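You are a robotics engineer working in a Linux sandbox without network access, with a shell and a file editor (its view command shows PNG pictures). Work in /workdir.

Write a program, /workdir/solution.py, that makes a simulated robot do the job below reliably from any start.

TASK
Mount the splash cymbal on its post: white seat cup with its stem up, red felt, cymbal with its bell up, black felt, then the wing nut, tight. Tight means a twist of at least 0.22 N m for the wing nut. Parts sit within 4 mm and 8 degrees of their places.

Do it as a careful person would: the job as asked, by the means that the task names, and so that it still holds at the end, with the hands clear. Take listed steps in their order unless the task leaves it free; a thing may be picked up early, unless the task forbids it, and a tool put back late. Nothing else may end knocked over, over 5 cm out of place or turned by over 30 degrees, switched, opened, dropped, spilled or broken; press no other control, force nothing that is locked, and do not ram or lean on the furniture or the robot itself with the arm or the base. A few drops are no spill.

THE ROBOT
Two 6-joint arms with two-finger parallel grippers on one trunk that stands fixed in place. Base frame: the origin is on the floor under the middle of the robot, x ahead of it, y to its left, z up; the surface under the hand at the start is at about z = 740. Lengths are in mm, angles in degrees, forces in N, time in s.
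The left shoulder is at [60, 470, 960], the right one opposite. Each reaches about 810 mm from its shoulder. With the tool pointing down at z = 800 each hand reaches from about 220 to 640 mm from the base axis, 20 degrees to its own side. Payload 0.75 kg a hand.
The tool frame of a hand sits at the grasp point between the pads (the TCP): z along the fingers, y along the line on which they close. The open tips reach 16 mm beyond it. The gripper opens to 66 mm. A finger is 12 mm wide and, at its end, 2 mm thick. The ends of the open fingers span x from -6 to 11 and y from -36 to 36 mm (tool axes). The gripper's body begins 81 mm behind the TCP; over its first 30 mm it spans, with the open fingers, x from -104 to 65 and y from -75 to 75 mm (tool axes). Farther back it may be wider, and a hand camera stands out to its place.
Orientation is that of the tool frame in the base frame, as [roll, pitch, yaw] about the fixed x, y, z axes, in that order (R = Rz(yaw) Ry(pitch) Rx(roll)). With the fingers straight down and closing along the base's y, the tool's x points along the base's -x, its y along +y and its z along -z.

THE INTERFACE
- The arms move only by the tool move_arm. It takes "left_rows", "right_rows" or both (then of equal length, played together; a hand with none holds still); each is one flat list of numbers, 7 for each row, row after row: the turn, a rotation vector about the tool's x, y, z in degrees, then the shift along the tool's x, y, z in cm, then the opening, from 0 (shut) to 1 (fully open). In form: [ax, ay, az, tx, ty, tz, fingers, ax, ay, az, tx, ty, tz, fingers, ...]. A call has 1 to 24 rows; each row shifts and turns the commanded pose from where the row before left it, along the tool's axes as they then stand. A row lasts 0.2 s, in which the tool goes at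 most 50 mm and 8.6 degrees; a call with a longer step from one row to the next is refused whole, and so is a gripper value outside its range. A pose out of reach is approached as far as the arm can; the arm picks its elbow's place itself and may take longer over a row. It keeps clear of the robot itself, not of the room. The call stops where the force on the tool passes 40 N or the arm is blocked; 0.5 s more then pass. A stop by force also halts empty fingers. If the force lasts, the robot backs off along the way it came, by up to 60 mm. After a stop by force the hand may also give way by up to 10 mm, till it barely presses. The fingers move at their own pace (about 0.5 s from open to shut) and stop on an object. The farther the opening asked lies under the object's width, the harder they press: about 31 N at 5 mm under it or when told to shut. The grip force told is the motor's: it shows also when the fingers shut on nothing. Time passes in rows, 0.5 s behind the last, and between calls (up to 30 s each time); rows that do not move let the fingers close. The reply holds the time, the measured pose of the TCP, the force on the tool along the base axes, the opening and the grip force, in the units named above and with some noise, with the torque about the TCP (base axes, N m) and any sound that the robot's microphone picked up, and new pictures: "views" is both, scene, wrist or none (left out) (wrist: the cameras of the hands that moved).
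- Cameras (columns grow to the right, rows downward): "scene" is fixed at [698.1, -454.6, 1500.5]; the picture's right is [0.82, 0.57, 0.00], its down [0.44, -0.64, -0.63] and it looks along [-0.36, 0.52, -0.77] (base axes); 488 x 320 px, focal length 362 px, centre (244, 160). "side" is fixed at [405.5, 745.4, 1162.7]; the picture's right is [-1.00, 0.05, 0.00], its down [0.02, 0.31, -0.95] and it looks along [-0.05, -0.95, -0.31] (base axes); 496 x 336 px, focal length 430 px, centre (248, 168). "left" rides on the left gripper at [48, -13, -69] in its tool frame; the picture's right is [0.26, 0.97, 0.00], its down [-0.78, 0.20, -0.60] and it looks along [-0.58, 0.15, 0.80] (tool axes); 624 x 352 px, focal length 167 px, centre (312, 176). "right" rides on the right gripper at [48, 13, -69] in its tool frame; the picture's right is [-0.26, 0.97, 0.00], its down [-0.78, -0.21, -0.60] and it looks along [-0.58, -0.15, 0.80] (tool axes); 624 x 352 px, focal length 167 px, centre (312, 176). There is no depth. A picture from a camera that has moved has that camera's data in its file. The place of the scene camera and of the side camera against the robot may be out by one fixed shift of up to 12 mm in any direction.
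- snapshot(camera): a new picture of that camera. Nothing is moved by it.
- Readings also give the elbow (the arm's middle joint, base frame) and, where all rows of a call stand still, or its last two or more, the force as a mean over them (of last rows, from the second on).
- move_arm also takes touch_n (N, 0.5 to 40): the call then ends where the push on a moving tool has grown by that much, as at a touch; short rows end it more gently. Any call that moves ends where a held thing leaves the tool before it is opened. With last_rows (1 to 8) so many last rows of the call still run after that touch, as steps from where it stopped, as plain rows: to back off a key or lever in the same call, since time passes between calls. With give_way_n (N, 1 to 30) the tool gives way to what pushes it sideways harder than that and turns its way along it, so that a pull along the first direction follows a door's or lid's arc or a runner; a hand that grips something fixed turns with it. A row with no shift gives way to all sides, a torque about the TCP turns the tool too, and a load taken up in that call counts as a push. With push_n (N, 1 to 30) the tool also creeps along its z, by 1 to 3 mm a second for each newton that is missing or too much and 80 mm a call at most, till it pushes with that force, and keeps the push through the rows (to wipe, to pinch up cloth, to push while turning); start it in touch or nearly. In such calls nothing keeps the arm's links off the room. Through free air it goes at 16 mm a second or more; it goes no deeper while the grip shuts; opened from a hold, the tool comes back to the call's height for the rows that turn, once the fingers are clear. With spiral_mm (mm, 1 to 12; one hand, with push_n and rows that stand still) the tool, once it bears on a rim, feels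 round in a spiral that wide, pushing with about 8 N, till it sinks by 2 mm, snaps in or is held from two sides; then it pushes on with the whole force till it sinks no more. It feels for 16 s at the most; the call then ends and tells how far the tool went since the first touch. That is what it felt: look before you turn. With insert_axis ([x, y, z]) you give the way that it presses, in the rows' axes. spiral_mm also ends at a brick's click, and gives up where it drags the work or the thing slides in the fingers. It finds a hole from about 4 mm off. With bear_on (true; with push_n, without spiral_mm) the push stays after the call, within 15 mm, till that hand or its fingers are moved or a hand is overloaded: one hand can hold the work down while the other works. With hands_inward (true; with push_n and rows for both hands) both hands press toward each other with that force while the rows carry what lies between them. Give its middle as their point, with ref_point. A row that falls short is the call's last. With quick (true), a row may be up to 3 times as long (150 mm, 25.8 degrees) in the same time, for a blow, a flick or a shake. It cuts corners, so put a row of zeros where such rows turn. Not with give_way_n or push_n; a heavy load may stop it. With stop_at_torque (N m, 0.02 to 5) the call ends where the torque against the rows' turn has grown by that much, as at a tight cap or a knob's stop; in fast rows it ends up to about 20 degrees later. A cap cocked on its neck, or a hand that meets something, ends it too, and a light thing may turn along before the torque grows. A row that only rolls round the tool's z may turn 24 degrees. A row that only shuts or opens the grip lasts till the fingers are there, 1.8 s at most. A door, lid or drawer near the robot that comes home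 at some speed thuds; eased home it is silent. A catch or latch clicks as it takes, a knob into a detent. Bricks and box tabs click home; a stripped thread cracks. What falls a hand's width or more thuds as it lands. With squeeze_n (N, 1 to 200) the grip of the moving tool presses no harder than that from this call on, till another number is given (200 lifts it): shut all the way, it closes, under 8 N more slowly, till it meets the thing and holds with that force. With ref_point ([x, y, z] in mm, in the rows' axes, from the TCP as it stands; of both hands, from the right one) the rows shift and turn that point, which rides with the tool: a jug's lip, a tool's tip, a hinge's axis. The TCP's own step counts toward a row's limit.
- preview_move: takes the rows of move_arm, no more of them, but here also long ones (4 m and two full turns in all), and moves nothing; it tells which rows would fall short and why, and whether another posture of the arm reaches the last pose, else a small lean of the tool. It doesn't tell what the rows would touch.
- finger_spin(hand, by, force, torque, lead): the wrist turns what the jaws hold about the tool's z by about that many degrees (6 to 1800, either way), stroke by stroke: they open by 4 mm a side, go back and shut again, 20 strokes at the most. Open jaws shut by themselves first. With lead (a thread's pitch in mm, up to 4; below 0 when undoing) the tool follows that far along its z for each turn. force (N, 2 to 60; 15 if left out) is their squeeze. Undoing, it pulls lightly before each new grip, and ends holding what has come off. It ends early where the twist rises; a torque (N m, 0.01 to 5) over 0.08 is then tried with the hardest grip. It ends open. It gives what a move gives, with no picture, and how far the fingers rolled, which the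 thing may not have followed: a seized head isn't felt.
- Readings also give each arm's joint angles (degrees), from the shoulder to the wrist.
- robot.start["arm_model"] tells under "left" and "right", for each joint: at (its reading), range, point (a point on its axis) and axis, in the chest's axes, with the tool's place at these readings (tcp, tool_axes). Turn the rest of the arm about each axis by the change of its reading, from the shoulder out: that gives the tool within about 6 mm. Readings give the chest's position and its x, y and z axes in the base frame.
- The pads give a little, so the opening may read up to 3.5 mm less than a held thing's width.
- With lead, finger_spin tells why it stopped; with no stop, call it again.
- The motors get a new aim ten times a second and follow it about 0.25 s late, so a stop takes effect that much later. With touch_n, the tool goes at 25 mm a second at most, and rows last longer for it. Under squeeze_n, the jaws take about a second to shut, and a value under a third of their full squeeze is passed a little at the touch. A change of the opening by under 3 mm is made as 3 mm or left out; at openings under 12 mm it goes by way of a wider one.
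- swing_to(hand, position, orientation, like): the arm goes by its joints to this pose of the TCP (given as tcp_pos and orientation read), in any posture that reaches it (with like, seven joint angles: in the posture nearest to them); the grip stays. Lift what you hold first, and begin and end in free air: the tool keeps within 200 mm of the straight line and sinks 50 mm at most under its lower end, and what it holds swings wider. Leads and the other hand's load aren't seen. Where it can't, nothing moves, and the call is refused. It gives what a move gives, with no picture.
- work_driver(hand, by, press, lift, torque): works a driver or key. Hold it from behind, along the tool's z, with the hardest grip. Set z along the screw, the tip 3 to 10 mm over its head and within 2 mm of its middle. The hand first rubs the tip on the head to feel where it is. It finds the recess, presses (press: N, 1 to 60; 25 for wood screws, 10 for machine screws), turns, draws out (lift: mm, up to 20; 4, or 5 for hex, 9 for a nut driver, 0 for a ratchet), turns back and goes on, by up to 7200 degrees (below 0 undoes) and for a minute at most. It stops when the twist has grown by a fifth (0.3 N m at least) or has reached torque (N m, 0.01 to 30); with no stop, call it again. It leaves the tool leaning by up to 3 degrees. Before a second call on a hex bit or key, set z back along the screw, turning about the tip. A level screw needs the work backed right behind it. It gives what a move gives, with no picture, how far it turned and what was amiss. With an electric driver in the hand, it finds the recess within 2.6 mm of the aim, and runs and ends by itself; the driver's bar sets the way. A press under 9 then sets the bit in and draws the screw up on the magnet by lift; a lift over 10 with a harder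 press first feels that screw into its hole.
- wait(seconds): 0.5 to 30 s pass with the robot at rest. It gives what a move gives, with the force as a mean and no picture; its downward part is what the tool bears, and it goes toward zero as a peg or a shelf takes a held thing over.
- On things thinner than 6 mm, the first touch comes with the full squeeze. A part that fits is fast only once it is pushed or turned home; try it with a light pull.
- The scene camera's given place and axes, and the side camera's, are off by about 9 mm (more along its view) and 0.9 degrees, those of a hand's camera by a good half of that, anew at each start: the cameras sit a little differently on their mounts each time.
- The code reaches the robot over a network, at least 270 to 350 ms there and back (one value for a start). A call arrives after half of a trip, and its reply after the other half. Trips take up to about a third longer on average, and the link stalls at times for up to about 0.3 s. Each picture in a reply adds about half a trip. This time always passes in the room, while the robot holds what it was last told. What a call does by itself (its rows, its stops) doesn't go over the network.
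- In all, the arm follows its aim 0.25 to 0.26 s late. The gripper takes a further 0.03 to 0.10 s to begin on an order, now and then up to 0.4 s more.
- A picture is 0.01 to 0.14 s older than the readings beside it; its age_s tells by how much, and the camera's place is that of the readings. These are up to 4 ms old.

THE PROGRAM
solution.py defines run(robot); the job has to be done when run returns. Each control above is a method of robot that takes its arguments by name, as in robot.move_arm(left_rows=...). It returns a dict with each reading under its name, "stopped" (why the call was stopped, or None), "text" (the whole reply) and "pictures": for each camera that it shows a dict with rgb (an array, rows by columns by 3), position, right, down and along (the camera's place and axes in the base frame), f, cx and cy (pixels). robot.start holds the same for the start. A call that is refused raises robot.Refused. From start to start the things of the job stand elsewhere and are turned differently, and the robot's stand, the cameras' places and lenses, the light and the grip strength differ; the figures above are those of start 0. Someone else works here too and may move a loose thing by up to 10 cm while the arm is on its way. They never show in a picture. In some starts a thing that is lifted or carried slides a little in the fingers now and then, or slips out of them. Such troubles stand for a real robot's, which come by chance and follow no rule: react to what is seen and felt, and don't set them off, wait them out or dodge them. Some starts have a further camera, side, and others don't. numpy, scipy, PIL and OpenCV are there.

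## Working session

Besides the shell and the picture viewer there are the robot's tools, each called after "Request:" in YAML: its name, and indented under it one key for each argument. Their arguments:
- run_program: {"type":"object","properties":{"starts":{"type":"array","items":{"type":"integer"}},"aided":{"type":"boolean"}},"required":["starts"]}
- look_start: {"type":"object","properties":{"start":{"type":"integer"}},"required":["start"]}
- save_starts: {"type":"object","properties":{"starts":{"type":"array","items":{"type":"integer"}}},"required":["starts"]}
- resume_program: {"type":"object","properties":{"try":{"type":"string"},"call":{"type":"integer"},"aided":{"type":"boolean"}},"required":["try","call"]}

Start 0 reads:
t: 0.0
left_tcp_pos: [279.7, 78.6, 1065.5]
left_orientation: [179.4, -0.3, 179.9]
left_contact_force: [0.1, -0.6, 0.2]
left_ft_torque: [0.01, 0.02, -0.02]
left_opening: 65.9
left_grip_force: 0.0
left_joint angles: [60.7, 19.0, 0.0, 63.2, 0.0, 98.5, 60.6]
left_elbow: [135.0, 336.1, 1223.9]
right_tcp_pos: [302.7, -185.2, 1114.2]
right_orientation: [-179.5, -0.3, -180.0]
right_contact_force: [0.1, 0.4, 0.6]
right_ft_torque: [-0.01, -0.01, 0.01]
right_opening: 65.9
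right_grip_force: 0.1
right_joint angles: [49.6, 4.4, 0.0, 74.3, 0.0, 101.9, 49.6]
right_elbow: [113.1, -407.0, 1255.0]
chest position: [-0.0, -0.1, 960.0]
chest axes: [[1.0, -0.0004, 0.0], [0.0004, 1.0, 0.0], [0.0, 0.0, 1.0]]
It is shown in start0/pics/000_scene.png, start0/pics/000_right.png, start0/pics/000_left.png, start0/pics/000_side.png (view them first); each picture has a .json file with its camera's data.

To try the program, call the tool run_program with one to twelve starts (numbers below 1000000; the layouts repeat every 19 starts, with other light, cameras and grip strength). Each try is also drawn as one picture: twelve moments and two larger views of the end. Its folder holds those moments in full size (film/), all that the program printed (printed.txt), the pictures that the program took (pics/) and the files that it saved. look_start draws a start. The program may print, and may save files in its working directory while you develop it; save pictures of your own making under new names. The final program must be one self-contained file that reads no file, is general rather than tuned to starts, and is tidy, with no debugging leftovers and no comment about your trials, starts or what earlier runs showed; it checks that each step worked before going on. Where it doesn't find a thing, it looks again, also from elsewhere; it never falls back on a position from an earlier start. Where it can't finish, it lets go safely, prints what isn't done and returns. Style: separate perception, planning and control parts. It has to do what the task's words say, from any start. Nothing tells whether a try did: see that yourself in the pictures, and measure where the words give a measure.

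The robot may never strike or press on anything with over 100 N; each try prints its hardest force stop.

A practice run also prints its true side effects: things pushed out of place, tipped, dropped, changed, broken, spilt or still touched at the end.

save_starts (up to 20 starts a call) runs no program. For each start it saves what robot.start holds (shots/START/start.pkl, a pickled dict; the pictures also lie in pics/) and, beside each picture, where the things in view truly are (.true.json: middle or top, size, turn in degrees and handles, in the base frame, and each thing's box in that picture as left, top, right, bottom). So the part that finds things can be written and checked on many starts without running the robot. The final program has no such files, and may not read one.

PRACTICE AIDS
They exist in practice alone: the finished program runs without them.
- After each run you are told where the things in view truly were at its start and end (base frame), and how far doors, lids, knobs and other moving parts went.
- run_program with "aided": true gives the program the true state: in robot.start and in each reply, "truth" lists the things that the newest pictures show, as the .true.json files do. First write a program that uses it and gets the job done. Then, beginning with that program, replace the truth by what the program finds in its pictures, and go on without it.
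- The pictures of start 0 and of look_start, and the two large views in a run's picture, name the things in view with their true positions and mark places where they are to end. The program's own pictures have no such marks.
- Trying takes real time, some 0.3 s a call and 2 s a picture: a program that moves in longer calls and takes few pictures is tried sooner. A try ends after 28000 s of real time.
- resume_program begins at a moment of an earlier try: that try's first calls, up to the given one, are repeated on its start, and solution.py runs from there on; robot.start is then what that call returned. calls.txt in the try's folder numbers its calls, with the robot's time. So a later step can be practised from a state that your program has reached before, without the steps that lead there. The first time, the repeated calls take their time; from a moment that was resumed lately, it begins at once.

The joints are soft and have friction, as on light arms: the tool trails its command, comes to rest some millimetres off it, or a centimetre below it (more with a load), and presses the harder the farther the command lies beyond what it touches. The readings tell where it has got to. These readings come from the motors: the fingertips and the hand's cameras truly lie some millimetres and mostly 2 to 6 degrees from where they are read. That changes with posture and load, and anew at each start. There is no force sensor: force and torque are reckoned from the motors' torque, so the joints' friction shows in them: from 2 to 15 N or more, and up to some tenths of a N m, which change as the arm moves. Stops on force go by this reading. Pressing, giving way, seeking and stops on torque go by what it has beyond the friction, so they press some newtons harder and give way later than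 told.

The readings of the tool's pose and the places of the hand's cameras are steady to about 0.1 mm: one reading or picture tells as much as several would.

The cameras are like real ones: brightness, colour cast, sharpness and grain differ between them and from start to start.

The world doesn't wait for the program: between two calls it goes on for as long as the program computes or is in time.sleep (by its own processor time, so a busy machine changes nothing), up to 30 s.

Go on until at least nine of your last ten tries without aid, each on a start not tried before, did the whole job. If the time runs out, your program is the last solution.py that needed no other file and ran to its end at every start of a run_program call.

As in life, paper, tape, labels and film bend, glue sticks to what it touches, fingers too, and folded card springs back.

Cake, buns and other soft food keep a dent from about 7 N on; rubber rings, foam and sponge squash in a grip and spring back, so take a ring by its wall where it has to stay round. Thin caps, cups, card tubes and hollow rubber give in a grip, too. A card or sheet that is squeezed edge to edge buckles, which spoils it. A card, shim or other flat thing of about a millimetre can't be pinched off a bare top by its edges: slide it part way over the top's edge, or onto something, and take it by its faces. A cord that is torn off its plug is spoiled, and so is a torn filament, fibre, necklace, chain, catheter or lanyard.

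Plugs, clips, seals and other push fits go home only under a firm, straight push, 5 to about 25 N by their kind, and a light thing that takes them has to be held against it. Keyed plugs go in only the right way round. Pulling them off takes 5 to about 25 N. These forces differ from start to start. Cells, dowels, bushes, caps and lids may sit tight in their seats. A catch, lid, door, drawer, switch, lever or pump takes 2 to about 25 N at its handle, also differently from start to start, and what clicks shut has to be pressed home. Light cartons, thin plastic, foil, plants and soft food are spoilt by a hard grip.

```bash
cd /workdir; ls -laR . | head -50; for f in start0/pics/*.json; do echo $f; cat $f; echo; done; nproc; free -g; python3 -c "import cv2, scipy, numpy; print(cv2.__version__, scipy.__version__, numpy.__version__)"; python3 --version
```

```text
.:
total 16
drwxr-xr-x  4 agent agent 4096 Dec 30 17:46 .
drwxr-xr-x 22 root  root  4096 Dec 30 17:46 ..
drwxr-xr-x  2 agent agent 4096 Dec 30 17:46 pics
drwxr-xr-x  3 agent agent 4096 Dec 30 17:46 start0

./pics:
total 8
drwxr-xr-x 2 agent agent 4096 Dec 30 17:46 .
drwxr-xr-x 4 agent agent 4096 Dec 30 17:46 ..

./start0:
total 12
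drwxr-xr-x 3 agent agent 4096 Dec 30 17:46 .
drwxr-xr-x 4 agent agent 4096 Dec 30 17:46 ..
drwxr-xr-x 2 agent agent 4096 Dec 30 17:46 pics

./start0/pics:
total 1184
drwxr-xr-x 2 agent agent   4096 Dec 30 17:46 .
drwxr-xr-x 3 agent agent   4096 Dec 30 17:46 ..
-rw-r--r-- 1 agent agent    192 Jan  1  1970 000_left.json
-rw-r--r-- 1 agent agent 265121 Jan  1  1970 000_left.png
-rw-r--r-- 1 agent agent    196 Jan  1  1970 000_right.json
-rw-r--r-- 1 agent agent 378644 Jan  1  1970 000_right.png
-rw-r--r-- 1 agent agent    195 Jan  1  1970 000_scene.json
-rw-r--r-- 1 agent agent 256753 Jan  1  1970 000_scene.png
-rw-r--r-- 1 agent agent    196 Jan  1  1970 000_side.json
-rw-r--r-- 1 agent agent 278890 Jan  1  1970 000_side.png
start0/pics/000_left.json
{"position": [231.9, 64.8, 1134.7], "right": [-0.2542, 0.967, 0.014], "down": [0.7801, 0.1964, 0.594], "along": [0.5717, 0.1619, -0.8044], "f": 166.7, "cx": 312.0, "cy": 176.0, "age_s": 0.086}
start0/pics/000_right.json
{"position": [254.5, -172.1, 1183.2], "right": [0.256, 0.9666, -0.0074], "down": [0.7793, -0.2018, 0.5932], "along": [0.572, -0.1576, -0.805], "f": 166.7, "cx": 312.0, "cy": 176.0, "age_s": 0.094}
start0/pics/000_scene.json
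{"position": [698.1, -454.6, 1500.5], "right": [0.8232, 0.5678, 0.0], "down": [0.4391, -0.6365, -0.6341], "along": [-0.3601, 0.522, -0.7733], "f": 361.5, "cx": 244.0, "cy": 160.0, "age_s": 0.098}
start0/pics/000_side.json
{"position": [405.5, 745.4, 1162.7], "right": [-0.9988, 0.0489, 0.0], "down": [0.0153, 0.3128, -0.9497], "along": [-0.0465, -0.9486, -0.3132], "f": 430.4, "cx": 248.0, "cy": 168.0, "age_s": 0.089}
2
               total        used        free      shared  buff/cache   available
Mem:               3           0           3           0           0           3
Swap:              0           0           0
4.12.0 1.16.1 2.3.5
Python 3.13.15
```

View /workdir/start0/pics/000_scene.png

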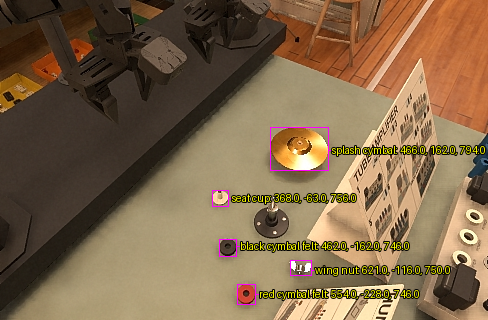

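View /workdir/start0/pics/000_right.png

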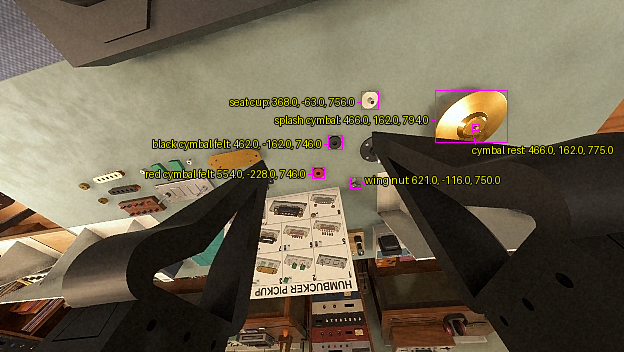

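View /workdir/start0/pics/000_left.png

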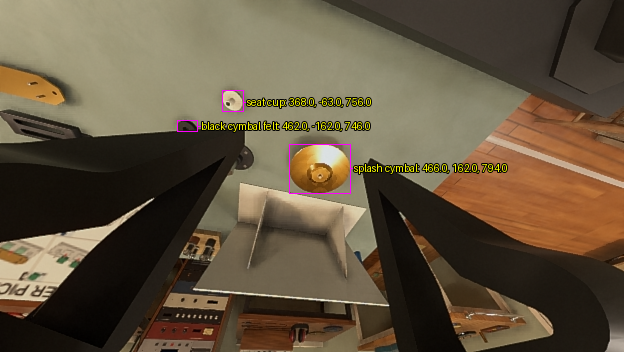

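View /workdir/start0/pics/000_side.png

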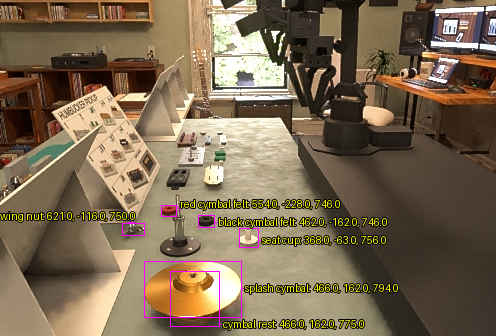

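Request:
save_starts:
  starts: [0,1,2,3,4,5,6,7,8,9,10,11,12,13,14,15,16,17,18]

```text
shots/0: start.pkl, pics/000_scene.true.json, pics/000_right.true.json, pics/000_left.true.json, pics/000_side.true.json
shots/1: start.pkl, pics/000_scene.true.json, pics/000_right.true.json, pics/000_left.true.json, pics/000_side.true.json
shots/2: start.pkl, pics/000_scene.true.json, pics/000_right.true.json, pics/000_left.true.json, pics/000_side.true.json
shots/3: start.pkl, pics/000_scene.true.json, pics/000_right.true.json, pics/000_left.true.json, pics/000_side.true.json
shots/4: start.pkl, pics/000_scene.true.json, pics/000_right.true.json, pics/000_left.true.json, pics/000_side.true.json
shots/5: start.pkl, pics/000_scene.true.json, pics/000_right.true.json, pics/000_left.true.json, pics/000_side.true.json
shots/6: start.pkl, pics/000_scene.true.json, pics/000_right.true.json, pics/000_left.true.json, pics/000_side.true.json
shots/7: start.pkl, pics/000_scene.true.json, pics/000_right.true.json, pics/000_left.true.json, pics/000_side.true.json
shots/8: start.pkl, pics/000_scene.true.json, pics/000_right.true.json, pics/000_left.true.json, pics/000_side.true.json
shots/9: start.pkl, pics/000_scene.true.json, pics/000_right.true.json, pics/000_left.true.json, pics/000_side.true.json
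shots/10: start.pkl, pics/000_scene.true.json, pics/000_right.true.json, pics/000_left.true.json, pics/000_side.true.json
shots/11: start.pkl, pics/000_scene.true.json, pics/000_right.true.json, pics/000_left.true.json, pics/000_side.true.json
shots/12: start.pkl, pics/000_scene.true.json, pics/000_right.true.json, pics/000_left.true.json, pics/000_side.true.json
shots/13: start.pkl, pics/000_scene.true.json, pics/000_right.true.json, pics/000_left.true.json, pics/000_side.true.json
shots/14: start.pkl, pics/000_scene.true.json, pics/000_right.true.json, pics/000_left.true.json, pics/000_side.true.json
shots/15: start.pkl, pics/000_scene.true.json, pics/000_right.true.json, pics/000_left.true.json, pics/000_side.true.json
shots/16: start.pkl, pics/000_scene.true.json, pics/000_right.true.json, pics/000_left.true.json, pics/000_side.true.json
shots/17: start.pkl, pics/000_scene.true.json, pics/000_right.true.json, pics/000_left.true.json, pics/000_side.true.json
shots/18: start.pkl, pics/000_scene.true.json, pics/000_right.true.json, pics/000_left.true.json, pics/000_side.true.json
```

```bash
cd /workdir; ls shots/0 shots/0/pics; for c in scene right left side; do cat shots/0/pics/000_$c.true.json; echo; done; python3 -c "
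import pickle, pprint
d=pickle.load(open('shots/0/start.pkl','rb'))
for k,v in d.items():
    if k=='pictures':
        for c,p in v.items(): print(c, {a:(b if a!='rgb' else b.shape) for a,b in p.items()})
    else: print(k, repr(v))
"
```

```text
shots/0:
pics
start.pkl

shots/0/pics:
000_left.json
000_left.png
000_left.true.json
000_right.json
000_right.png
000_right.true.json
000_scene.json
000_scene.png
000_scene.true.json
000_side.json
000_side.png
000_side.true.json
{"time_s": 0.0, "things": [{"name": "seat cup", "centre": [368.0, -63.0, 756.0], "size": [40.0, 38.0, 32.0], "yaw": -102.0, "tilt": 0, "foot_top_z": [740.0, 772.0], "box": [212, 190, 228, 206]}, {"name": "red cymbal felt", "centre": [554.0, -228.0, 746.0], "size": [38.0, 36.0, 12.0], "yaw": -51.0, "tilt": 0, "foot_top_z": [740.0, 752.0], "box": [237, 284, 255, 304]}, {"name": "splash cymbal", "centre": [466.0, 162.0, 794.0], "size": [152.0, 152.0, 20.0], "yaw": -100.0, "tilt": 0, "foot_top_z": [784.0, 804.0], "box": [270, 127, 328, 170]}, {"name": "black cymbal felt", "centre": [462.0, -162.0, 746.0], "size": [38.0, 36.0, 12.0], "yaw": 18.0, "tilt": 0, "foot_top_z": [740.0, 752.0], "box": [219, 239, 236, 256]}, {"name": "wing nut", "centre": [621.0, -116.0, 750.0], "size": [47.0, 21.0, 25.0], "yaw": -157.0, "tilt": 90, "foot_top_z": [740.0, 761.0], "box": [290, 260, 311, 275]}, {"name": "cymbal rest", "centre": [466.0, 162.0, 775.0], "size": [80.0, 80.0, 70.0], "yaw": -100.0, "tilt": 0, "foot_top_z": [740.0, 810.0]}]}
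{"time_s": 0.0, "things": [{"name": "seat cup", "centre": [368.0, -63.0, 756.0], "size": [40.0, 38.0, 32.0], "yaw": -102.0, "tilt": 0, "foot_top_z": [740.0, 772.0], "box": [361, 91, 378, 109]}, {"name": "red cymbal felt", "centre": [554.0, -228.0, 746.0], "size": [38.0, 36.0, 12.0], "yaw": -51.0, "tilt": 0, "foot_top_z": [740.0, 752.0], "box": [312, 167, 324, 178]}, {"name": "splash cymbal", "centre": [466.0, 162.0, 794.0], "size": [152.0, 152.0, 20.0], "yaw": -100.0, "tilt": 0, "foot_top_z": [784.0, 804.0], "box": [435, 90, 507, 142]}, {"name": "black cymbal felt", "centre": [462.0, -162.0, 746.0], "size": [38.0, 36.0, 12.0], "yaw": 18.0, "tilt": 0, "foot_top_z": [740.0, 752.0], "box": [328, 135, 342, 149]}, {"name": "wing nut", "centre": [621.0, -116.0, 750.0], "size": [47.0, 21.0, 25.0], "yaw": -157.0, "tilt": 90, "foot_top_z": [740.0, 761.0], "box": [350, 177, 361, 188]}, {"name": "cymbal rest", "centre": [466.0, 162.0, 775.0], "size": [80.0, 80.0, 70.0], "yaw": -100.0, "tilt": 0, "foot_top_z": [740.0, 810.0], "box": [472, 124, 479, 130]}]}
{"time_s": 0.0, "things": [{"name": "seat cup", "centre": [368.0, -63.0, 756.0], "size": [40.0, 38.0, 32.0], "yaw": -102.0, "tilt": 0, "foot_top_z": [740.0, 772.0], "box": [222, 90, 243, 111]}, {"name": "red cymbal felt", "centre": [554.0, -228.0, 746.0], "size": [38.0, 36.0, 12.0], "yaw": -51.0, "tilt": 0, "foot_top_z": [740.0, 752.0]}, {"name": "splash cymbal", "centre": [466.0, 162.0, 794.0], "size": [152.0, 152.0, 20.0], "yaw": -100.0, "tilt": 0, "foot_top_z": [784.0, 804.0], "box": [289, 144, 350, 193]}, {"name": "black cymbal felt", "centre": [462.0, -162.0, 746.0], "size": [38.0, 36.0, 12.0], "yaw": 18.0, "tilt": 0, "foot_top_z": [740.0, 752.0], "box": [177, 120, 197, 131]}, {"name": "wing nut", "centre": [621.0, -116.0, 750.0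], "size": [47.0, 21.0, 25.0], "yaw": -157.0, "tilt": 90, "foot_top_z": [740.0, 761.0]}, {"name": "cymbal rest", "centre": [466.0, 162.0, 775.0], "size": [80.0, 80.0, 70.0], "yaw": -100.0, "tilt": 0, "foot_top_z": [740.0, 810.0]}]}
{"time_s": 0.0, "things": [{"name": "seat cup", "centre": [368.0, -63.0, 756.0], "size": [40.0, 38.0, 32.0], "yaw": -102.0, "tilt": 0, "foot_top_z": [740.0, 772.0], "box": [239, 228, 258, 247]}, {"name": "red cymbal felt", "centre": [554.0, -228.0, 746.0], "size": [38.0, 36.0, 12.0], "yaw": -51.0, "tilt": 0, "foot_top_z": [740.0, 752.0], "box": [161, 205, 176, 216]}, {"name": "splash cymbal", "centre": [466.0, 162.0, 794.0], "size": [152.0, 152.0, 20.0], "yaw": -100.0, "tilt": 0, "foot_top_z": [784.0, 804.0], "box": [144, 261, 241, 317]}, {"name": "black cymbal felt", "centre": [462.0, -162.0, 746.0], "size": [38.0, 36.0, 12.0], "yaw": 18.0, "tilt": 0, "foot_top_z": [740.0, 752.0], "box": [198, 215, 214, 227]}, {"name": "wing nut", "centre": [621.0, -116.0, 750.0], "size": [47.0, 21.0, 25.0], "yaw": -157.0, "tilt": 90, "foot_top_z": [740.0, 761.0], "box": [122, 223, 144, 235]}, {"name": "cymbal rest", "centre": [466.0, 162.0, 775.0], "size": [80.0, 80.0, 70.0], "yaw": -100.0, "tilt": 0, "foot_top_z": [740.0, 810.0], "box": [170, 271, 219, 326]}]}
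stopped None
text 't: 0.0\nleft_tcp_pos: [279.7, 78.6, 1065.5]\nleft_orientation: [179.4, -0.3, 179.9]\nleft_contact_force: [0.1, -0.6, 0.2]\nleft_ft_torque: [0.01, 0.02, -0.02]\nleft_opening: 65.9\nleft_grip_force: 0.0\nleft_joint angles: [60.7, 19.0, 0.0, 63.2, 0.0, 98.5, 60.6]\nleft_elbow: [135.0, 336.1, 1223.9]\nright_tcp_pos: [302.7, -185.2, 1114.2]\nright_orientation: [-179.5, -0.3, -180.0]\nright_contact_force: [0.1, 0.4, 0.6]\nright_ft_torque: [-0.01, -0.01, 0.01]\nright_opening: 65.9\nright_grip_force: 0.1\nright_joint angles: [49.6, 4.4, 0.0, 74.3, 0.0, 101.9, 49.6]\nright_elbow: [113.1, -407.0, 1255.0]\nchest position: [-0.0, -0.1, 960.0]\nchest axes: [[1.0, -0.0004, 0.0], [0.0004, 1.0, 0.0], [0.0, 0.0, 1.0]]'
t 0.0
left_tcp_pos [279.7, 78.6, 1065.5]
left_orientation [179.4, -0.3, 179.9]
left_contact_force [0.1, -0.6, 0.2]
left_ft_torque [0.01, 0.02, -0.02]
left_opening 65.9
left_grip_force 0.0
left_joint angles [60.7, 19.0, 0.0, 63.2, 0.0, 98.5, 60.6]
left_elbow [135.0, 336.1, 1223.9]
right_tcp_pos [302.7, -185.2, 1114.2]
right_orientation [-179.5, -0.3, -180.0]
right_contact_force [0.1, 0.4, 0.6]
right_ft_torque [-0.01, -0.01, 0.01]
right_opening 65.9
right_grip_force 0.1
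right_joint angles [49.6, 4.4, 0.0, 74.3, 0.0, 101.9, 49.6]
right_elbow [113.1, -407.0, 1255.0]
chest position [-0.0, -0.1, 960.0]
chest axes [[1.0, -0.0004, 0.0], [0.0004, 1.0, 0.0], [0.0, 0.0, 1.0]]
scene {'position': array([ 698.1, -454.6, 1500.5]), 'right': array([0.8232, 0.5678, 0.    ]), 'down': array([ 0.4391, -0.6365, -0.6341]), 'along': array([-0.3601,  0.522 , -0.7733]), 'f': 361.5, 'cx': 244.0, 'cy': 160.0, 'age_s': 0.098, 'rgb': (320, 488, 3)}
right {'position': array([ 254.5, -172.1, 1183.2]), 'right': array([ 0.256 ,  0.9666, -0.0074]), 'down': array([ 0.7793, -0.2018,  0.5932]), 'along': array([ 0.572 , -0.1576, -0.805 ]), 'f': 166.7, 'cx': 312.0, 'cy': 176.0, 'age_s': 0.094, 'rgb': (352, 624, 3)}
left {'position': array([ 231.9,   64.8, 1134.7]), 'right': array([-0.2542,  0.967 ,  0.014 ]), 'down': array([0.7801, 0.1964, 0.594 ]), 'along': array([ 0.5717,  0.1619, -0.8044]), 'f': 166.7, 'cx': 312.0, 'cy': 176.0, 'age_s': 0.086, 'rgb': (352, 624, 3)}
side {'position': array([ 405.5,  745.4, 1162.7]), 'right': array([-0.9988,  0.0489,  0.    ]), 'down': array([ 0.0153,  0.3128, -0.9497]), 'along': array([-0.0465, -0.9486, -0.3132]), 'f': 430.4, 'cx': 248.0, 'cy': 168.0, 'age_s': 0.089, 'rgb': (336, 496, 3)}
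arm_model {'left': {'at': [60.69, 18.97, 0.0, 63.24, 0.01, 98.52, 60.55], 'range': [[-175.0, 175.0], [-104.0, 70.0], [0.0, 0.0], [2.0, 178.0], [-175.0, 175.0], [-105.0, 126.0], [-175.0, 175.0]], 'point': [[60.0, 470.0, -48.0], [60.0, 470.0, 0.0], [60.0, 470.0, 0.0], [135.3, 335.8, 264.3], [232.3, 163.1, 291.4], [280.8, 76.7, 305.0], [280.1, 77.8, 200.3]], 'axis': [[0.0, 0.0, -1.0], [0.872, 0.4895, 0.0], [0.0, 0.0, 0.0], [0.872, 0.4895, 0.0], [-0.485, 0.864, -0.1355], [0.872, 0.4895, -0.0003], [0.0065, -0.011, 0.9999]], 'slides': [False, False, False, False, False, False, False], 'tcp': [279.6, 78.9, 105.3], 'tool_axes': [[-1.0, 0.0016, 0.0057], [0.0017, 0.9999, 0.011], [-0.0057, 0.011, -0.9999]]}, 'right': {'at': [49.63, 4.36, 0.0, 74.27, -0.02, 101.95, 49.56], 'range': [[-175.0, 175.0], [-104.0, 70.0], [0.0, 0.0], [2.0, 178.0], [-175.0, 175.0], [-105.0, 126.0], [-175.0, 175.0]], 'point': [[60.0, -470.0, -48.1], [60.0, -470.0, 0.0], [60.0, -470.0, 0.0], [113.2, -407.4, 294.6], [240.2, -258.0, 334.0], [303.7, -183.3, 353.7], [303.1, -184.1, 249.0]], 'axis': [[0.0, 0.0, 1.0], [-0.7619, 0.6477, 0.0], [0.0, 0.0, 0.0], [-0.7619, 0.6477, 0.0], [0.635, 0.7469, 0.1972], [-0.7618, 0.6478, -0.0004], [-0.0062, -0.0079, -1.0]], 'slides': [False, False, False, False, False, False, False], 'tcp': [302.6, -184.9, 154.0], 'tool_axes': [[-1.0, -0.0004, 0.0054], [-0.0004, 1.0, -0.0079], [-0.0054, -0.0079, -1.0]]}}
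```

```bash
cd /workdir; cat > survey.py <<'E'
import pickle, json, numpy as np, glob, cv2
for s in range(19):
    d=pickle.load(open(f'shots/{s}/start.pkl','rb'))
    T={}
    for f in glob.glob(f'shots/{s}/pics/*.true.json'):
        for t in json.load(open(f))['things']: T[t['name']]=t
    print(s, list(d['pictures']), d['left_tcp_pos'], d['right_tcp_pos'], d['chest position'], d['arm_model']['left']['point'][1],d['arm_model']['right']['point'][1])
    for c,p in d['pictures'].items(): print('     ',c,p['position'],p['f'],p['rgb'].shape)
    for n,t in T.items(): print('   ',n,t['centre'],t['size'],t['yaw'],t['tilt'],t['foot_top_z'])
E
python3 survey.py
```

```text
0 ['scene', 'right', 'left', 'side'] [279.7, 78.6, 1065.5] [302.7, -185.2, 1114.2] [-0.0, -0.1, 960.0] [60.0, 470.0, 0.0] [60.0, -470.0, 0.0]
      scene [ 698.1 -454.6 1500.5] 361.5 (320, 488, 3)
      right [ 254.5 -172.1 1183.2] 166.7 (352, 624, 3)
      left [ 231.9   64.8 1134.7] 166.7 (352, 624, 3)
      side [ 405.5  745.4 1162.7] 430.4 (336, 496, 3)
    seat cup [368.0, -63.0, 756.0] [40.0, 38.0, 32.0] -102.0 0 [740.0, 772.0]
    red cymbal felt [554.0, -228.0, 746.0] [38.0, 36.0, 12.0] -51.0 0 [740.0, 752.0]
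    splash cymbal [466.0, 162.0, 794.0] [152.0, 152.0, 20.0] -100.0 0 [784.0, 804.0]
    black cymbal felt [462.0, -162.0, 746.0] [38.0, 36.0, 12.0] 18.0 0 [740.0, 752.0]
    wing nut [621.0, -116.0, 750.0] [47.0, 21.0, 25.0] -157.0 90 [740.0, 761.0]
    cymbal rest [466.0, 162.0, 775.0] [80.0, 80.0, 70.0] -100.0 0 [740.0, 810.0]
1 ['scene', 'right', 'left', 'side'] [383.7, 255.3, 1045.9] [273.8, -93.9, 1057.6] [0.1, -0.1, 960.2] [60.0, 470.0, 0.0] [60.0, -470.0, 0.0]
      scene [ 953.1  -94.1 1473.3] 439.6 (320, 488, 3)
      right [ 225.7  -80.3 1127.2] 166.7 (352, 624, 3)
      left [ 335.8  242.5 1115.2] 166.7 (352, 624, 3)
      side [ 849.4 -867.7 1367.3] 461.6 (336, 496, 3)
    seat cup [379.0, 36.0, 756.0] [40.0, 38.0, 32.0] 58.0 0 [740.0, 772.0]
    red cymbal felt [463.0, 203.0, 746.0] [38.0, 36.0, 12.0] -75.0 0 [740.0, 752.0]
    splash cymbal [469.0, 321.0, 794.0] [152.0, 152.0, 20.0] -111.0 0 [784.0, 804.0]
    black cymbal felt [352.0, -152.0, 746.0] [38.0, 36.0, 12.0] -17.0 0 [740.0, 752.0]
    wing nut [506.0, -117.0, 750.0] [47.0, 21.0, 25.0] -67.0 90 [740.0, 761.0]
    cymbal rest [469.0, 321.0, 775.0] [80.0, 80.0, 70.0] -111.0 0 [740.0, 810.0]
    amplifier leaflet [696.0, 320.0, 873.0] [420.0, 193.0, 265.0] 90.0 0 [740.0, 1005.0]
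    brass base plate [450.0, -315.0, 761.0] [166.0, 54.0, 15.0] -90.0 0 [754.0, 769.0]
2 ['scene', 'right', 'left', 'side'] [275.7, 89.6, 1078.3] [356.8, -218.2, 1073.5] [0.1, 0.2, 960.1] [60.0, 470.0, 0.0] [60.0, -470.0, 0.0]
      scene [ 985.8 -341.9 1347.6] 395.6 (320, 488, 3)
      right [ 309.1 -205.9 1142.9] 166.7 (352, 624, 3)
      left [ 228.1   75.6 1147.6] 166.7 (352, 624, 3)
      side [ 143.6 -737.7 1225.5] 365.6 (336, 496, 3)
    seat cup [382.0, -41.0, 756.0] [40.0, 38.0, 32.0] 104.0 0 [740.0, 772.0]
    red cymbal felt [390.0, -314.0, 746.0] [38.0, 36.0, 12.0] 42.0 0 [740.0, 752.0]
    splash cymbal [383.0, 144.0, 794.0] [152.0, 152.0, 20.0] -109.0 0 [784.0, 804.0]
    black cymbal felt [423.0, -121.0, 746.0] [38.0, 36.0, 12.0] 49.0 0 [740.0, 752.0]
    wing nut [608.0, -98.0, 750.0] [47.0, 21.0, 25.0] -62.0 90 [740.0, 761.0]
    cymbal rest [383.0, 144.0, 775.0] [80.0, 80.0, 70.0] -109.0 0 [740.0, 810.0]
    brass base plate [450.0, -465.0, 761.0] [166.0, 54.0, 15.0] -90.0 0 [754.0, 769.0]
3 ['scene', 'right', 'left', 'side'] [290.5, 5.7, 1052.6] [404.8, -311.2, 1038.2] [-0.0, 0.0, 960.1] [60.0, 470.0, 0.0] [60.0, -470.0, 0.0]
      scene [ 618.5  561.8 1381.9] 386.5 (320, 488, 3)
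      right [ 357.7 -297.7 1107.9] 166.7 (352, 624, 3)
      left [ 243.    -7.4 1121.9] 166.7 (352, 624, 3)
      side [ 132.1 -794.3 1103.3] 419.3 (336, 496, 3)
    seat cup [486.0, -194.0, 756.0] [40.0, 38.0, 32.0] 142.0 0 [740.0, 772.0]
    red cymbal felt [512.0, -323.0, 746.0] [38.0, 36.0, 12.0] -65.0 0 [740.0, 752.0]
    splash cymbal [398.0, 134.0, 794.0] [152.0, 152.0, 20.0] -108.0 0 [784.0, 804.0]
    black cymbal felt [581.0, -127.0, 746.0] [38.0, 36.0, 12.0] 35.0 0 [740.0, 752.0]
    wing nut [364.0, -281.0, 750.0] [47.0, 21.0, 25.0] 54.0 90 [740.0, 761.0]
    brass base plate [450.0, -465.0, 761.0] [166.0, 54.0, 15.0] -90.0 0 [754.0, 769.0]
    cymbal rest [398.0, 134.0, 775.0] [80.0, 80.0, 70.0] -108.0 0 [740.0, 810.0]
    pickup cover [555.0, -465.0, 748.0] [166.0, 53.0, 17.0] -93.0 0 [740.0, 757.0]
    pickup leaflet [724.0, -380.0, 873.0] [420.0, 193.0, 265.0] -90.0 0 [740.0, 1005.0]
    white spacer [430.0, -605.0, 747.0] [14.0, 13.0, 14.0] -90.0 0 [740.0, 754.0]
4 ['scene', 'right', 'left', 'side'] [344.0, 83.4, 1011.7] [360.2, -211.9, 1049.0] [0.2, -0.0, 960.1] [60.0, 470.0, 0.0] [60.0, -470.0, 0.0]
      scene [ 703.2 -531.4 1467.3] 423.5 (320, 488, 3)
      right [ 312.6 -199.4 1118.6] 166.7 (352, 624, 3)
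      left [ 296.6   69.5 1081.3] 166.7 (352, 624, 3)
      side [  521.  -1127.5  1267.1] 461.6 (336, 496, 3)
    seat cup [487.0, 168.0, 756.0] [40.0, 38.0, 32.0] 114.0 0 [740.0, 772.0]
    red cymbal felt [587.0, -141.0, 746.0] [38.0, 36.0, 12.0] 157.0 0 [740.0, 752.0]
    splash cymbal [450.0, 50.0, 794.0] [152.0, 152.0, 20.0] -75.0 0 [784.0, 804.0]
    black cymbal felt [392.0, -307.0, 746.0] [38.0, 36.0, 12.0] -177.0 0 [740.0, 752.0]
    wing nut [417.0, -55.0, 750.0] [47.0, 21.0, 25.0] 54.0 90 [740.0, 761.0]
    cymbal rest [450.0, 50.0, 775.0] [80.0, 80.0, 70.0] -75.0 0 [740.0, 810.0]
    brass base plate [450.0, -465.0, 761.0] [166.0, 54.0, 15.0] -90.0 0 [754.0, 769.0]
    amplifier leaflet [696.0, 170.0, 873.0] [420.0, 193.0, 265.0] 90.0 0 [740.0, 1005.0]
    pickup cover [555.0, -465.0, 748.0] [166.0, 53.0, 17.0] -93.0 0 [740.0, 757.0]
    pickup leaflet [724.0, -380.0, 873.0] [420.0, 193.0, 265.0] -90.0 0 [740.0, 1005.0]
5 ['scene', 'right', 'left', 'side'] [346.7, 315.4, 1131.6] [289.3, -19.5, 1072.2] [-0.2, -0.2, 959.9] [60.0, 470.0, 0.0] [60.0, -470.0, 0.0]
      scene [ 629.3 -413.9 1434.8] 350.6 (320, 488, 3)
      right [ 242.4   -6.5 1141.3] 166.7 (352, 624, 3)
      left [ 300.1  302.5 1200.8] 166.7 (352, 624, 3)
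      side [ 197.3  858.9 1174.7] 461.6 (336, 496, 3)
    seat cup [457.0, 167.0, 756.0] [40.0, 38.0, 32.0] -30.0 0 [740.0, 772.0]
    red cymbal felt [537.0, -55.0, 746.0] [38.0, 36.0, 12.0] -101.0 0 [740.0, 752.0]
    splash cymbal [501.0, 327.0, 794.0] [152.0, 152.0, 20.0] -87.0 0 [784.0, 804.0]
    black cymbal felt [447.0, 44.0, 746.0] [38.0, 36.0, 12.0] 51.0 0 [740.0, 752.0]
    wing nut [560.0, 163.0, 750.0] [47.0, 21.0, 25.0] -52.0 90 [740.0, 761.0]
    cymbal rest [501.0, 327.0, 775.0] [80.0, 80.0, 70.0] -87.0 0 [740.0, 810.0]
6 ['scene', 'right', 'left', 'side'] [345.3, 79.8, 1012.0] [307.0, -177.3, 1126.1] [-0.0, 0.0, 960.1] [60.0, 470.0, 0.0] [60.0, -470.0, 0.0]
      scene [ 738.   362.6 1469.8] 388.4 (320, 488, 3)
      right [ 260.1 -164.  1195.5] 166.7 (352, 624, 3)
      left [ 298.2   66.7 1081.5] 166.7 (352, 624, 3)
      side [ 898.2 -499.2 1144. ] 375.4 (336, 496, 3)
    seat cup [503.0, -126.0, 756.0] [40.0, 38.0, 32.0] -46.0 0 [740.0, 772.0]
    red cymbal felt [537.0, -196.0, 746.0] [38.0, 36.0, 12.0] -68.0 0 [740.0, 752.0]
    splash cymbal [391.0, 102.0, 794.0] [152.0, 152.0, 20.0] -91.0 0 [784.0, 804.0]
    black cymbal felt [392.0, -21.0, 746.0] [38.0, 36.0, 12.0] 133.0 0 [740.0, 752.0]
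    wing nut [384.0, -120.0, 750.0] [47.0, 21.0, 25.0] -50.0 90 [740.0, 761.0]
    cymbal rest [391.0, 102.0, 775.0] [80.0, 80.0, 70.0] -91.0 0 [740.0, 810.0]
    amplifier leaflet [696.0, 170.0, 873.0] [420.0, 193.0, 265.0] 90.0 0 [740.0, 1005.0]
7 ['scene', 'right', 'left', 'side'] [344.2, 82.0, 1039.2] [354.7, -222.5, 1061.1] [-0.1, -0.1, 960.2] [60.0, 470.0, 0.0] [60.0, -470.0, 0.0]
      scene [ 750.7 -401.2 1479.2] 397.4 (320, 488, 3)
      right [ 307.4 -210.5 1130.5] 166.7 (352, 624, 3)
      left [ 297.6   68.1 1108.5] 166.7 (352, 624, 3)
      side [ 607.8  667.  1225.7] 392.9 (336, 496, 3)
    seat cup [303.0, -231.0, 756.0] [40.0, 38.0, 32.0] -98.0 0 [740.0, 772.0]
    red cymbal felt [585.0, -128.0, 746.0] [38.0, 36.0, 12.0] -28.0 0 [740.0, 752.0]
    splash cymbal [435.0, 131.0, 794.0] [152.0, 152.0, 20.0] -124.0 0 [784.0, 804.0]
    black cymbal felt [386.0, -86.0, 746.0] [38.0, 36.0, 12.0] 70.0 0 [740.0, 752.0]
    wing nut [365.0, -226.0, 750.0] [47.0, 21.0, 25.0] 172.0 90 [740.0, 761.0]
    cymbal rest [435.0, 131.0, 775.0] [80.0, 80.0, 70.0] -124.0 0 [740.0, 810.0]
    brass base plate [450.0, -465.0, 761.0] [166.0, 54.0, 15.0] -90.0 0 [754.0, 769.0]
    amplifier leaflet [696.0, 170.0, 873.0] [420.0, 193.0, 265.0] 90.0 0 [740.0, 1005.0]
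    pickup cover [555.0, -465.0, 748.0] [166.0, 53.0, 17.0] -93.0 0 [740.0, 757.0]
8 ['scene', 'right', 'left', 'side'] [332.1, 254.1, 1044.6] [279.4, -77.5, 1065.7] [0.0, -0.0, 960.0] [60.0, 470.0, 0.0] [60.0, -470.0, 0.0]
      scene [ 473.8 -340.3 1569.2] 376.4 (320, 488, 3)
      right [ 232.1  -63.7 1135.1] 166.7 (352, 624, 3)
      left [ 284.5  241.5 1114. ] 166.7 (352, 624, 3)
      side [ 175.6  849.9 1124.7] 461.6 (336, 496, 3)
    seat cup [599.0, 33.0, 756.0] [40.0, 38.0, 32.0] -119.0 0 [740.0, 772.0]
    red cymbal felt [504.0, -110.0, 746.0] [38.0, 36.0, 12.0] 108.0 0 [740.0, 752.0]
    splash cymbal [430.0, 313.0, 794.0] [152.0, 152.0, 20.0] -126.0 0 [784.0, 804.0]
    black cymbal felt [537.0, 188.0, 746.0] [38.0, 36.0, 12.0] -50.0 0 [740.0, 752.0]
    wing nut [396.0, 138.0, 750.0] [47.0, 21.0, 25.0] 88.0 90 [740.0, 761.0]
    cymbal rest [430.0, 313.0, 775.0] [80.0, 80.0, 70.0] -126.0 0 [740.0, 810.0]
    brass base plate [450.0, -315.0, 761.0] [166.0, 54.0, 15.0] -90.0 0 [754.0, 769.0]
    amplifier leaflet [696.0, 320.0, 873.0] [420.0, 193.0, 265.0] 90.0 0 [740.0, 1005.0]
9 ['scene', 'right', 'left', 'side'] [347.9, 67.7, 1036.3] [386.3, -237.9, 1038.5] [0.2, -0.1, 959.9] [60.0, 470.0, 0.0] [60.0, -470.0, 0.0]
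      scene [ 691.1  437.5 1447.7] 374.1 (320, 488, 3)
      right [ 339.1 -224.6 1108.4] 166.7 (352, 624, 3)
      left [ 300.5   54.6 1106. ] 166.7 (352, 624, 3)
      side [ 457.  -767.8 1240.9] 390.1 (336, 496, 3)
    seat cup [475.0, -286.0, 756.0] [40.0, 38.0, 32.0] -122.0 0 [740.0, 772.0]
    red cymbal felt [363.0, -40.0, 746.0] [38.0, 36.0, 12.0] 60.0 0 [740.0, 752.0]
    splash cymbal [436.0, 119.0, 794.0] [152.0, 152.0, 20.0] -103.0 0 [784.0, 804.0]
    black cymbal felt [424.0, -45.0, 746.0] [38.0, 36.0, 12.0] 175.0 0 [740.0, 752.0]
    wing nut [469.0, -143.0, 750.0] [47.0, 21.0, 25.0] -148.0 90 [740.0, 761.0]
    cymbal rest [436.0, 119.0, 775.0] [80.0, 80.0, 70.0] -103.0 0 [740.0, 810.0]
    brass base plate [450.0, -465.0, 761.0] [166.0, 54.0, 15.0] -90.0 0 [754.0, 769.0]
    pickup cover [555.0, -465.0, 748.0] [166.0, 53.0, 17.0] -93.0 0 [740.0, 757.0]
    pickup leaflet [724.0, -380.0, 873.0] [420.0, 193.0, 265.0] -90.0 0 [740.0, 1005.0]
    amplifier leaflet [696.0, 170.0, 873.0] [420.0, 193.0, 265.0] 90.0 0 [740.0, 1005.0]
10 ['scene', 'right', 'left', 'side'] [324.5, 142.4, 1044.7] [333.6, -118.8, 1040.9] [0.0, -0.0, 960.0] [60.0, 470.0, 0.0] [60.0, -470.0, 0.0]
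      scene [ 781.5 -421.7 1359.8] 380.9 (320, 488, 3)
      right [ 286.7 -105.7 1110.5] 166.7 (352, 624, 3)
      left [ 278.2  128.8 1113.9] 166.7 (352, 624, 3)
      side [  486.8 -1029.9  1116.1] 461.6 (336, 496, 3)
    seat cup [475.0, -29.0, 756.0] [40.0, 38.0, 32.0] -168.0 0 [740.0, 772.0]
    red cymbal felt [437.0, -123.0, 746.0] [38.0, 36.0, 12.0] 44.0 0 [740.0, 752.0]
    splash cymbal [386.0, 237.0, 794.0] [152.0, 152.0, 20.0] -105.0 0 [784.0, 804.0]
    black cymbal felt [518.0, -148.0, 746.0] [38.0, 36.0, 12.0] -63.0 0 [740.0, 752.0]
    wing nut [357.0, -26.0, 750.0] [47.0, 21.0, 25.0] 26.0 90 [740.0, 761.0]
    cymbal rest [386.0, 237.0, 775.0] [80.0, 80.0, 70.0] -105.0 0 [740.0, 810.0]
    brass base plate [450.0, -365.0, 761.0] [166.0, 54.0, 15.0] -90.0 0 [754.0, 769.0]
    pickup cover [555.0, -365.0, 748.0] [166.0, 53.0, 17.0] -93.0 0 [740.0, 757.0]
11 ['scene', 'right', 'left', 'side'] [319.7, 153.6, 1044.3] [310.1, -172.1, 1118.7] [0.0, -0.1, 960.0] [60.0, 470.0, 0.0] [60.0, -470.0, 0.0]
      scene [ 655.9  449.9 1578.9] 313.2 (320, 488, 3)
      right [ 263.2 -158.4 1188. ] 166.7 (352, 624, 3)
      left [ 272.4  141.  1113.9] 166.7 (352, 624, 3)
      side [ 500.7 -757.8 1109.7] 421.6 (336, 496, 3)
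    seat cup [425.0, -221.0, 756.0] [40.0, 38.0, 32.0] 179.0 0 [740.0, 772.0]
    red cymbal felt [416.0, -61.0, 746.0] [38.0, 36.0, 12.0] -175.0 0 [740.0, 752.0]
    splash cymbal [538.0, 202.0, 794.0] [152.0, 152.0, 20.0] -84.0 0 [784.0, 804.0]
    black cymbal felt [429.0, -151.0, 746.0] [38.0, 36.0, 12.0] -163.0 0 [740.0, 752.0]
    wing nut [494.0, 73.0, 750.0] [47.0, 21.0, 25.0] -152.0 90 [740.0, 761.0]
    cymbal rest [538.0, 202.0, 775.0] [80.0, 80.0, 70.0] -84.0 0 [740.0, 810.0]
12 ['scene', 'right', 'left', 'side'] [432.1, 408.1, 1060.8] [290.3, -2.6, 1052.0] [-0.0, 0.1, 960.0] [60.0, 470.0, 0.0] [60.0, -470.0, 0.0]
      scene [ 714.5 -291.3 1479.1] 439.6 (320, 488, 3)
      right [ 243.4   11.6 1121.6] 166.7 (352, 624, 3)
      left [ 385.6  396.1 1130.8] 166.7 (352, 624, 3)
      side [ 691.5 -920.6 1135.8] 461.6 (336, 496, 3)
    seat cup [477.0, 92.0, 756.0] [40.0, 38.0, 32.0] -12.0 0 [740.0, 772.0]
    red cymbal felt [575.0, 138.0, 746.0] [38.0, 36.0, 12.0] -35.0 0 [740.0, 752.0]
    splash cymbal [352.0, 319.0, 794.0] [152.0, 152.0, 20.0] -8.0 0 [784.0, 804.0]
    black cymbal felt [384.0, 3.0, 746.0] [38.0, 36.0, 12.0] -98.0 0 [740.0, 752.0]
    wing nut [554.0, 239.0, 750.0] [47.0, 21.0, 25.0] 116.0 90 [740.0, 761.0]
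    amplifier leaflet [443.0, 542.0, 873.0] [420.0, 193.0, 265.0] 135.0 0 [740.0, 1005.0]
    cymbal rest [352.0, 319.0, 775.0] [80.0, 80.0, 70.0] -8.0 0 [740.0, 810.0]
13 ['scene', 'right', 'left', 'side'] [322.6, 146.8, 1012.9] [307.4, -177.1, 1076.1] [0.1, 0.0, 960.0] [60.0, 470.0, 0.0] [60.0, -470.0, 0.0]
      scene [ 793.7  -34.9 1559.9] 439.2 (320, 488, 3)
      right [ 260.4 -164.2 1145.5] 166.7 (352, 624, 3)
      left [ 276.   133.3 1082.2] 166.7 (352, 624, 3)
      side [ 618.2 -675.4 1104.5] 395.9 (336, 496, 3)
    seat cup [377.0, -6.0, 756.0] [40.0, 38.0, 32.0] 104.0 0 [740.0, 772.0]
    red cymbal felt [506.0, -121.0, 746.0] [38.0, 36.0, 12.0] 159.0 0 [740.0, 752.0]
    splash cymbal [427.0, 150.0, 794.0] [152.0, 152.0, 20.0] -115.0 0 [784.0, 804.0]
    black cymbal felt [412.0, -193.0, 746.0] [38.0, 36.0, 12.0] 36.0 0 [740.0, 752.0]
    wing nut [426.0, -77.0, 750.0] [47.0, 21.0, 25.0] 175.0 90 [740.0, 761.0]
    cymbal rest [427.0, 150.0, 775.0] [80.0, 80.0, 70.0] -115.0 0 [740.0, 810.0]
    brass base plate [450.0, -365.0, 761.0] [166.0, 54.0, 15.0] -90.0 0 [754.0, 769.0]
    amplifier leaflet [696.0, 270.0, 873.0] [420.0, 193.0, 265.0] 90.0 0 [740.0, 1005.0]
14 ['scene', 'right', 'left', 'side'] [341.1, 95.2, 1012.2] [300.9, -187.8, 1112.1] [0.0, -0.1, 960.0] [60.0, 470.0, 0.0] [60.0, -470.0, 0.0]
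      scene [ 602.9 -416.9 1512.5] 403.6 (320, 488, 3)
      right [ 253.  -175.1 1181.3] 166.7 (352, 624, 3)
      left [ 293.6   81.5 1081.6] 166.7 (352, 624, 3)
      side [ 936.5 -887.8 1235.7] 461.6 (336, 496, 3)
    seat cup [547.0, -144.0, 756.0] [40.0, 38.0, 32.0] -152.0 0 [740.0, 772.0]
    red cymbal felt [535.0, 81.0, 746.0] [38.0, 36.0, 12.0] -132.0 0 [740.0, 752.0]
    splash cymbal [421.0, 124.0, 794.0] [152.0, 152.0, 20.0] -88.0 0 [784.0, 804.0]
    black cymbal felt [415.0, -120.0, 746.0] [38.0, 36.0, 12.0] 125.0 0 [740.0, 752.0]
    wing nut [421.0, -209.0, 750.0] [47.0, 21.0, 25.0] -53.0 90 [740.0, 761.0]
    cymbal rest [421.0, 124.0, 775.0] [80.0, 80.0, 70.0] -88.0 0 [740.0, 810.0]
    amplifier leaflet [696.0, 170.0, 873.0] [420.0, 193.0, 265.0] 90.0 0 [740.0, 1005.0]
15 ['scene', 'right', 'left', 'side'] [356.0, 219.7, 1054.7] [329.7, -129.0, 1046.4] [-0.0, 0.2, 959.9] [60.0, 470.0, 0.0] [60.0, -470.0, 0.0]
      scene [ 779.  -340.1 1486.1] 439.6 (320, 488, 3)
      right [ 282.3 -116.3 1115.6] 166.7 (352, 624, 3)
      left [ 308.8  206.2 1124.2] 166.7 (352, 624, 3)
      side [-207.5 -503.  1170.5] 440.2 (336, 496, 3)
    seat cup [415.0, 145.0, 756.0] [40.0, 38.0, 32.0] -88.0 0 [740.0, 772.0]
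    red cymbal felt [431.0, 11.0, 746.0] [38.0, 36.0, 12.0] 23.0 0 [740.0, 752.0]
    splash cymbal [469.0, 250.0, 794.0] [152.0, 152.0, 20.0] -122.0 0 [784.0, 804.0]
    black cymbal felt [319.0, -160.0, 746.0] [38.0, 36.0, 12.0] 13.0 0 [740.0, 752.0]
    wing nut [438.0, -69.0, 750.0] [47.0, 21.0, 25.0] 33.0 90 [740.0, 761.0]
    cymbal rest [469.0, 250.0, 775.0] [80.0, 80.0, 70.0] -122.0 0 [740.0, 810.0]
    brass base plate [450.0, -365.0, 761.0] [166.0, 54.0, 15.0] -90.0 0 [754.0, 769.0]
    plate rest [450.0, -365.0, 747.0] [102.0, 40.0, 14.0] -90.0 0 [740.0, 754.0]
    amplifier leaflet [696.0, 270.0, 873.0] [420.0, 193.0, 265.0] 90.0 0 [740.0, 1005.0]
    pickup cover [555.0, -365.0, 748.0] [166.0, 53.0, 17.0] -93.0 0 [740.0, 757.0]
16 ['scene', 'right', 'left', 'side'] [319.2, 154.4, 1052.7] [375.6, -184.2, 1012.2] [-0.1, -0.1, 960.0] [60.0, 470.0, 0.0] [60.0, -470.0, 0.0]
      scene [ 787.5  363.  1499.3] 343.9 (320, 488, 3)
      right [ 329.1 -170.9 1081.4] 166.7 (352, 624, 3)
      left [ 272.7  141.8 1122. ] 166.7 (352, 624, 3)
      side [ 355.2  779.1 1175.9] 453.9 (336, 496, 3)
    seat cup [363.0, 117.0, 756.0] [40.0, 38.0, 32.0] 12.0 0 [740.0, 772.0]
    red cymbal felt [320.0, -216.0, 746.0] [38.0, 36.0, 12.0] -152.0 0 [740.0, 752.0]
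    splash cymbal [486.0, 177.0, 794.0] [152.0, 152.0, 20.0] -91.0 0 [784.0, 804.0]
    black cymbal felt [371.0, -32.0, 746.0] [38.0, 36.0, 12.0] 61.0 0 [740.0, 752.0]
    wing nut [497.0, -147.0, 750.0] [47.0, 21.0, 25.0] 86.0 90 [740.0, 761.0]
    cymbal rest [486.0, 177.0, 775.0] [80.0, 80.0, 70.0] -91.0 0 [740.0, 810.0]
    brass base plate [450.0, -415.0, 761.0] [166.0, 54.0, 15.0] -90.0 0 [754.0, 769.0]
    pickup cover [555.0, -415.0, 748.0] [166.0, 53.0, 17.0] -93.0 0 [740.0, 757.0]
    pickup leaflet [724.0, -330.0, 873.0] [420.0, 193.0, 265.0] -90.0 0 [740.0, 1005.0]
17 ['scene', 'right', 'left', 'side'] [314.3, 164.0, 1053.3] [273.5, -96.5, 1064.5] [0.0, 0.1, 960.0] [60.0, 470.0, 0.0] [60.0, -470.0, 0.0]
      scene [ 959.8 -204.2 1390.4] 436.6 (320, 488, 3)
      right [ 226.5  -82.7 1134.1] 166.7 (352, 624, 3)
      left [ 267.   151.2 1122.5] 166.7 (352, 624, 3)
      side [ 926.7 -866.2 1288.9] 461.6 (336, 496, 3)
    seat cup [542.0, -27.0, 756.0] [40.0, 38.0, 32.0] 106.0 0 [740.0, 772.0]
    red cymbal felt [414.0, -43.0, 746.0] [38.0, 36.0, 12.0] -131.0 0 [740.0, 752.0]
    splash cymbal [468.0, 237.0, 794.0] [152.0, 152.0, 20.0] -104.0 0 [784.0, 804.0]
    black cymbal felt [407.0, -183.0, 746.0] [38.0, 36.0, 12.0] 85.0 0 [740.0, 752.0]
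    wing nut [477.0, -62.0, 750.0] [47.0, 21.0, 25.0] -106.0 90 [740.0, 761.0]
    cymbal rest [468.0, 237.0, 775.0] [80.0, 80.0, 70.0] -104.0 0 [740.0, 810.0]
    brass base plate [450.0, -365.0, 761.0] [166.0, 54.0, 15.0] -90.0 0 [754.0, 769.0]
18 ['scene', 'right', 'left', 'side'] [324.6, 142.4, 1012.2] [328.6, -131.5, 1059.3] [-0.0, -0.1, 959.9] [60.0, 470.0, 0.0] [60.0, -470.0, 0.0]
      scene [ 728.2  905.5 1662.9] 439.6 (320, 488, 3)
      right [ 284.8 -118.6 1123.9] 166.7 (352, 624, 3)
      left [ 277.5  129.6 1081.5] 166.7 (352, 624, 3)
      side [ 507.4 -683.3 1074.6] 393.6 (336, 496, 3)
    seat cup [503.0, 135.0, 756.0] [40.0, 38.0, 32.0] -179.0 0 [740.0, 772.0]
    red cymbal felt [396.0, -167.0, 746.0] [38.0, 36.0, 12.0] -135.0 0 [740.0, 752.0]
    splash cymbal [452.0, 277.0, 794.0] [152.0, 152.0, 20.0] -75.0 0 [784.0, 804.0]
    black cymbal felt [538.0, -54.0, 746.0] [38.0, 36.0, 12.0] -135.0 0 [740.0, 752.0]
    wing nut [444.0, -71.0, 750.0] [47.0, 21.0, 25.0] -139.0 90 [740.0, 761.0]
    cymbal rest [452.0, 277.0, 775.0] [80.0, 80.0, 70.0] -75.0 0 [740.0, 810.0]
    brass base plate [450.0, -365.0, 761.0] [166.0, 54.0, 15.0] -90.0 0 [754.0, 769.0]
    amplifier leaflet [696.0, 270.0, 873.0] [420.0, 193.0, 265.0] 90.0 0 [740.0, 1005.0]
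    pickup cover [555.0, -365.0, 748.0] [166.0, 53.0, 17.0] -93.0 0 [740.0, 757.0]
```

```bash
cd /workdir; mkdir -p v; python3 -c "
import pickle, numpy as np, cv2
for name,rng in (('a',range(0,9)),('b',range(9,19))):
    ims=[]
    for s in rng:
        d=pickle.load(open(f'shots/{s}/start.pkl','rb'))
        im=d['pictures']['scene']['rgb'][:,:,::-1].copy()
        im=cv2.resize(im,(560,370))
        cv2.putText(im,str(s),(5,25),0,0.9,(0,255,255),2)
        ims.append(im)
    while len(ims)%3: ims.append(np.zeros_like(ims[0]))
    cv2.imwrite(f'v/scene_{name}.png',np.vstack([np.hstack(ims[i:i+3]) for i in range(0,len(ims),3)]))
"
```

```text
(no output)
```

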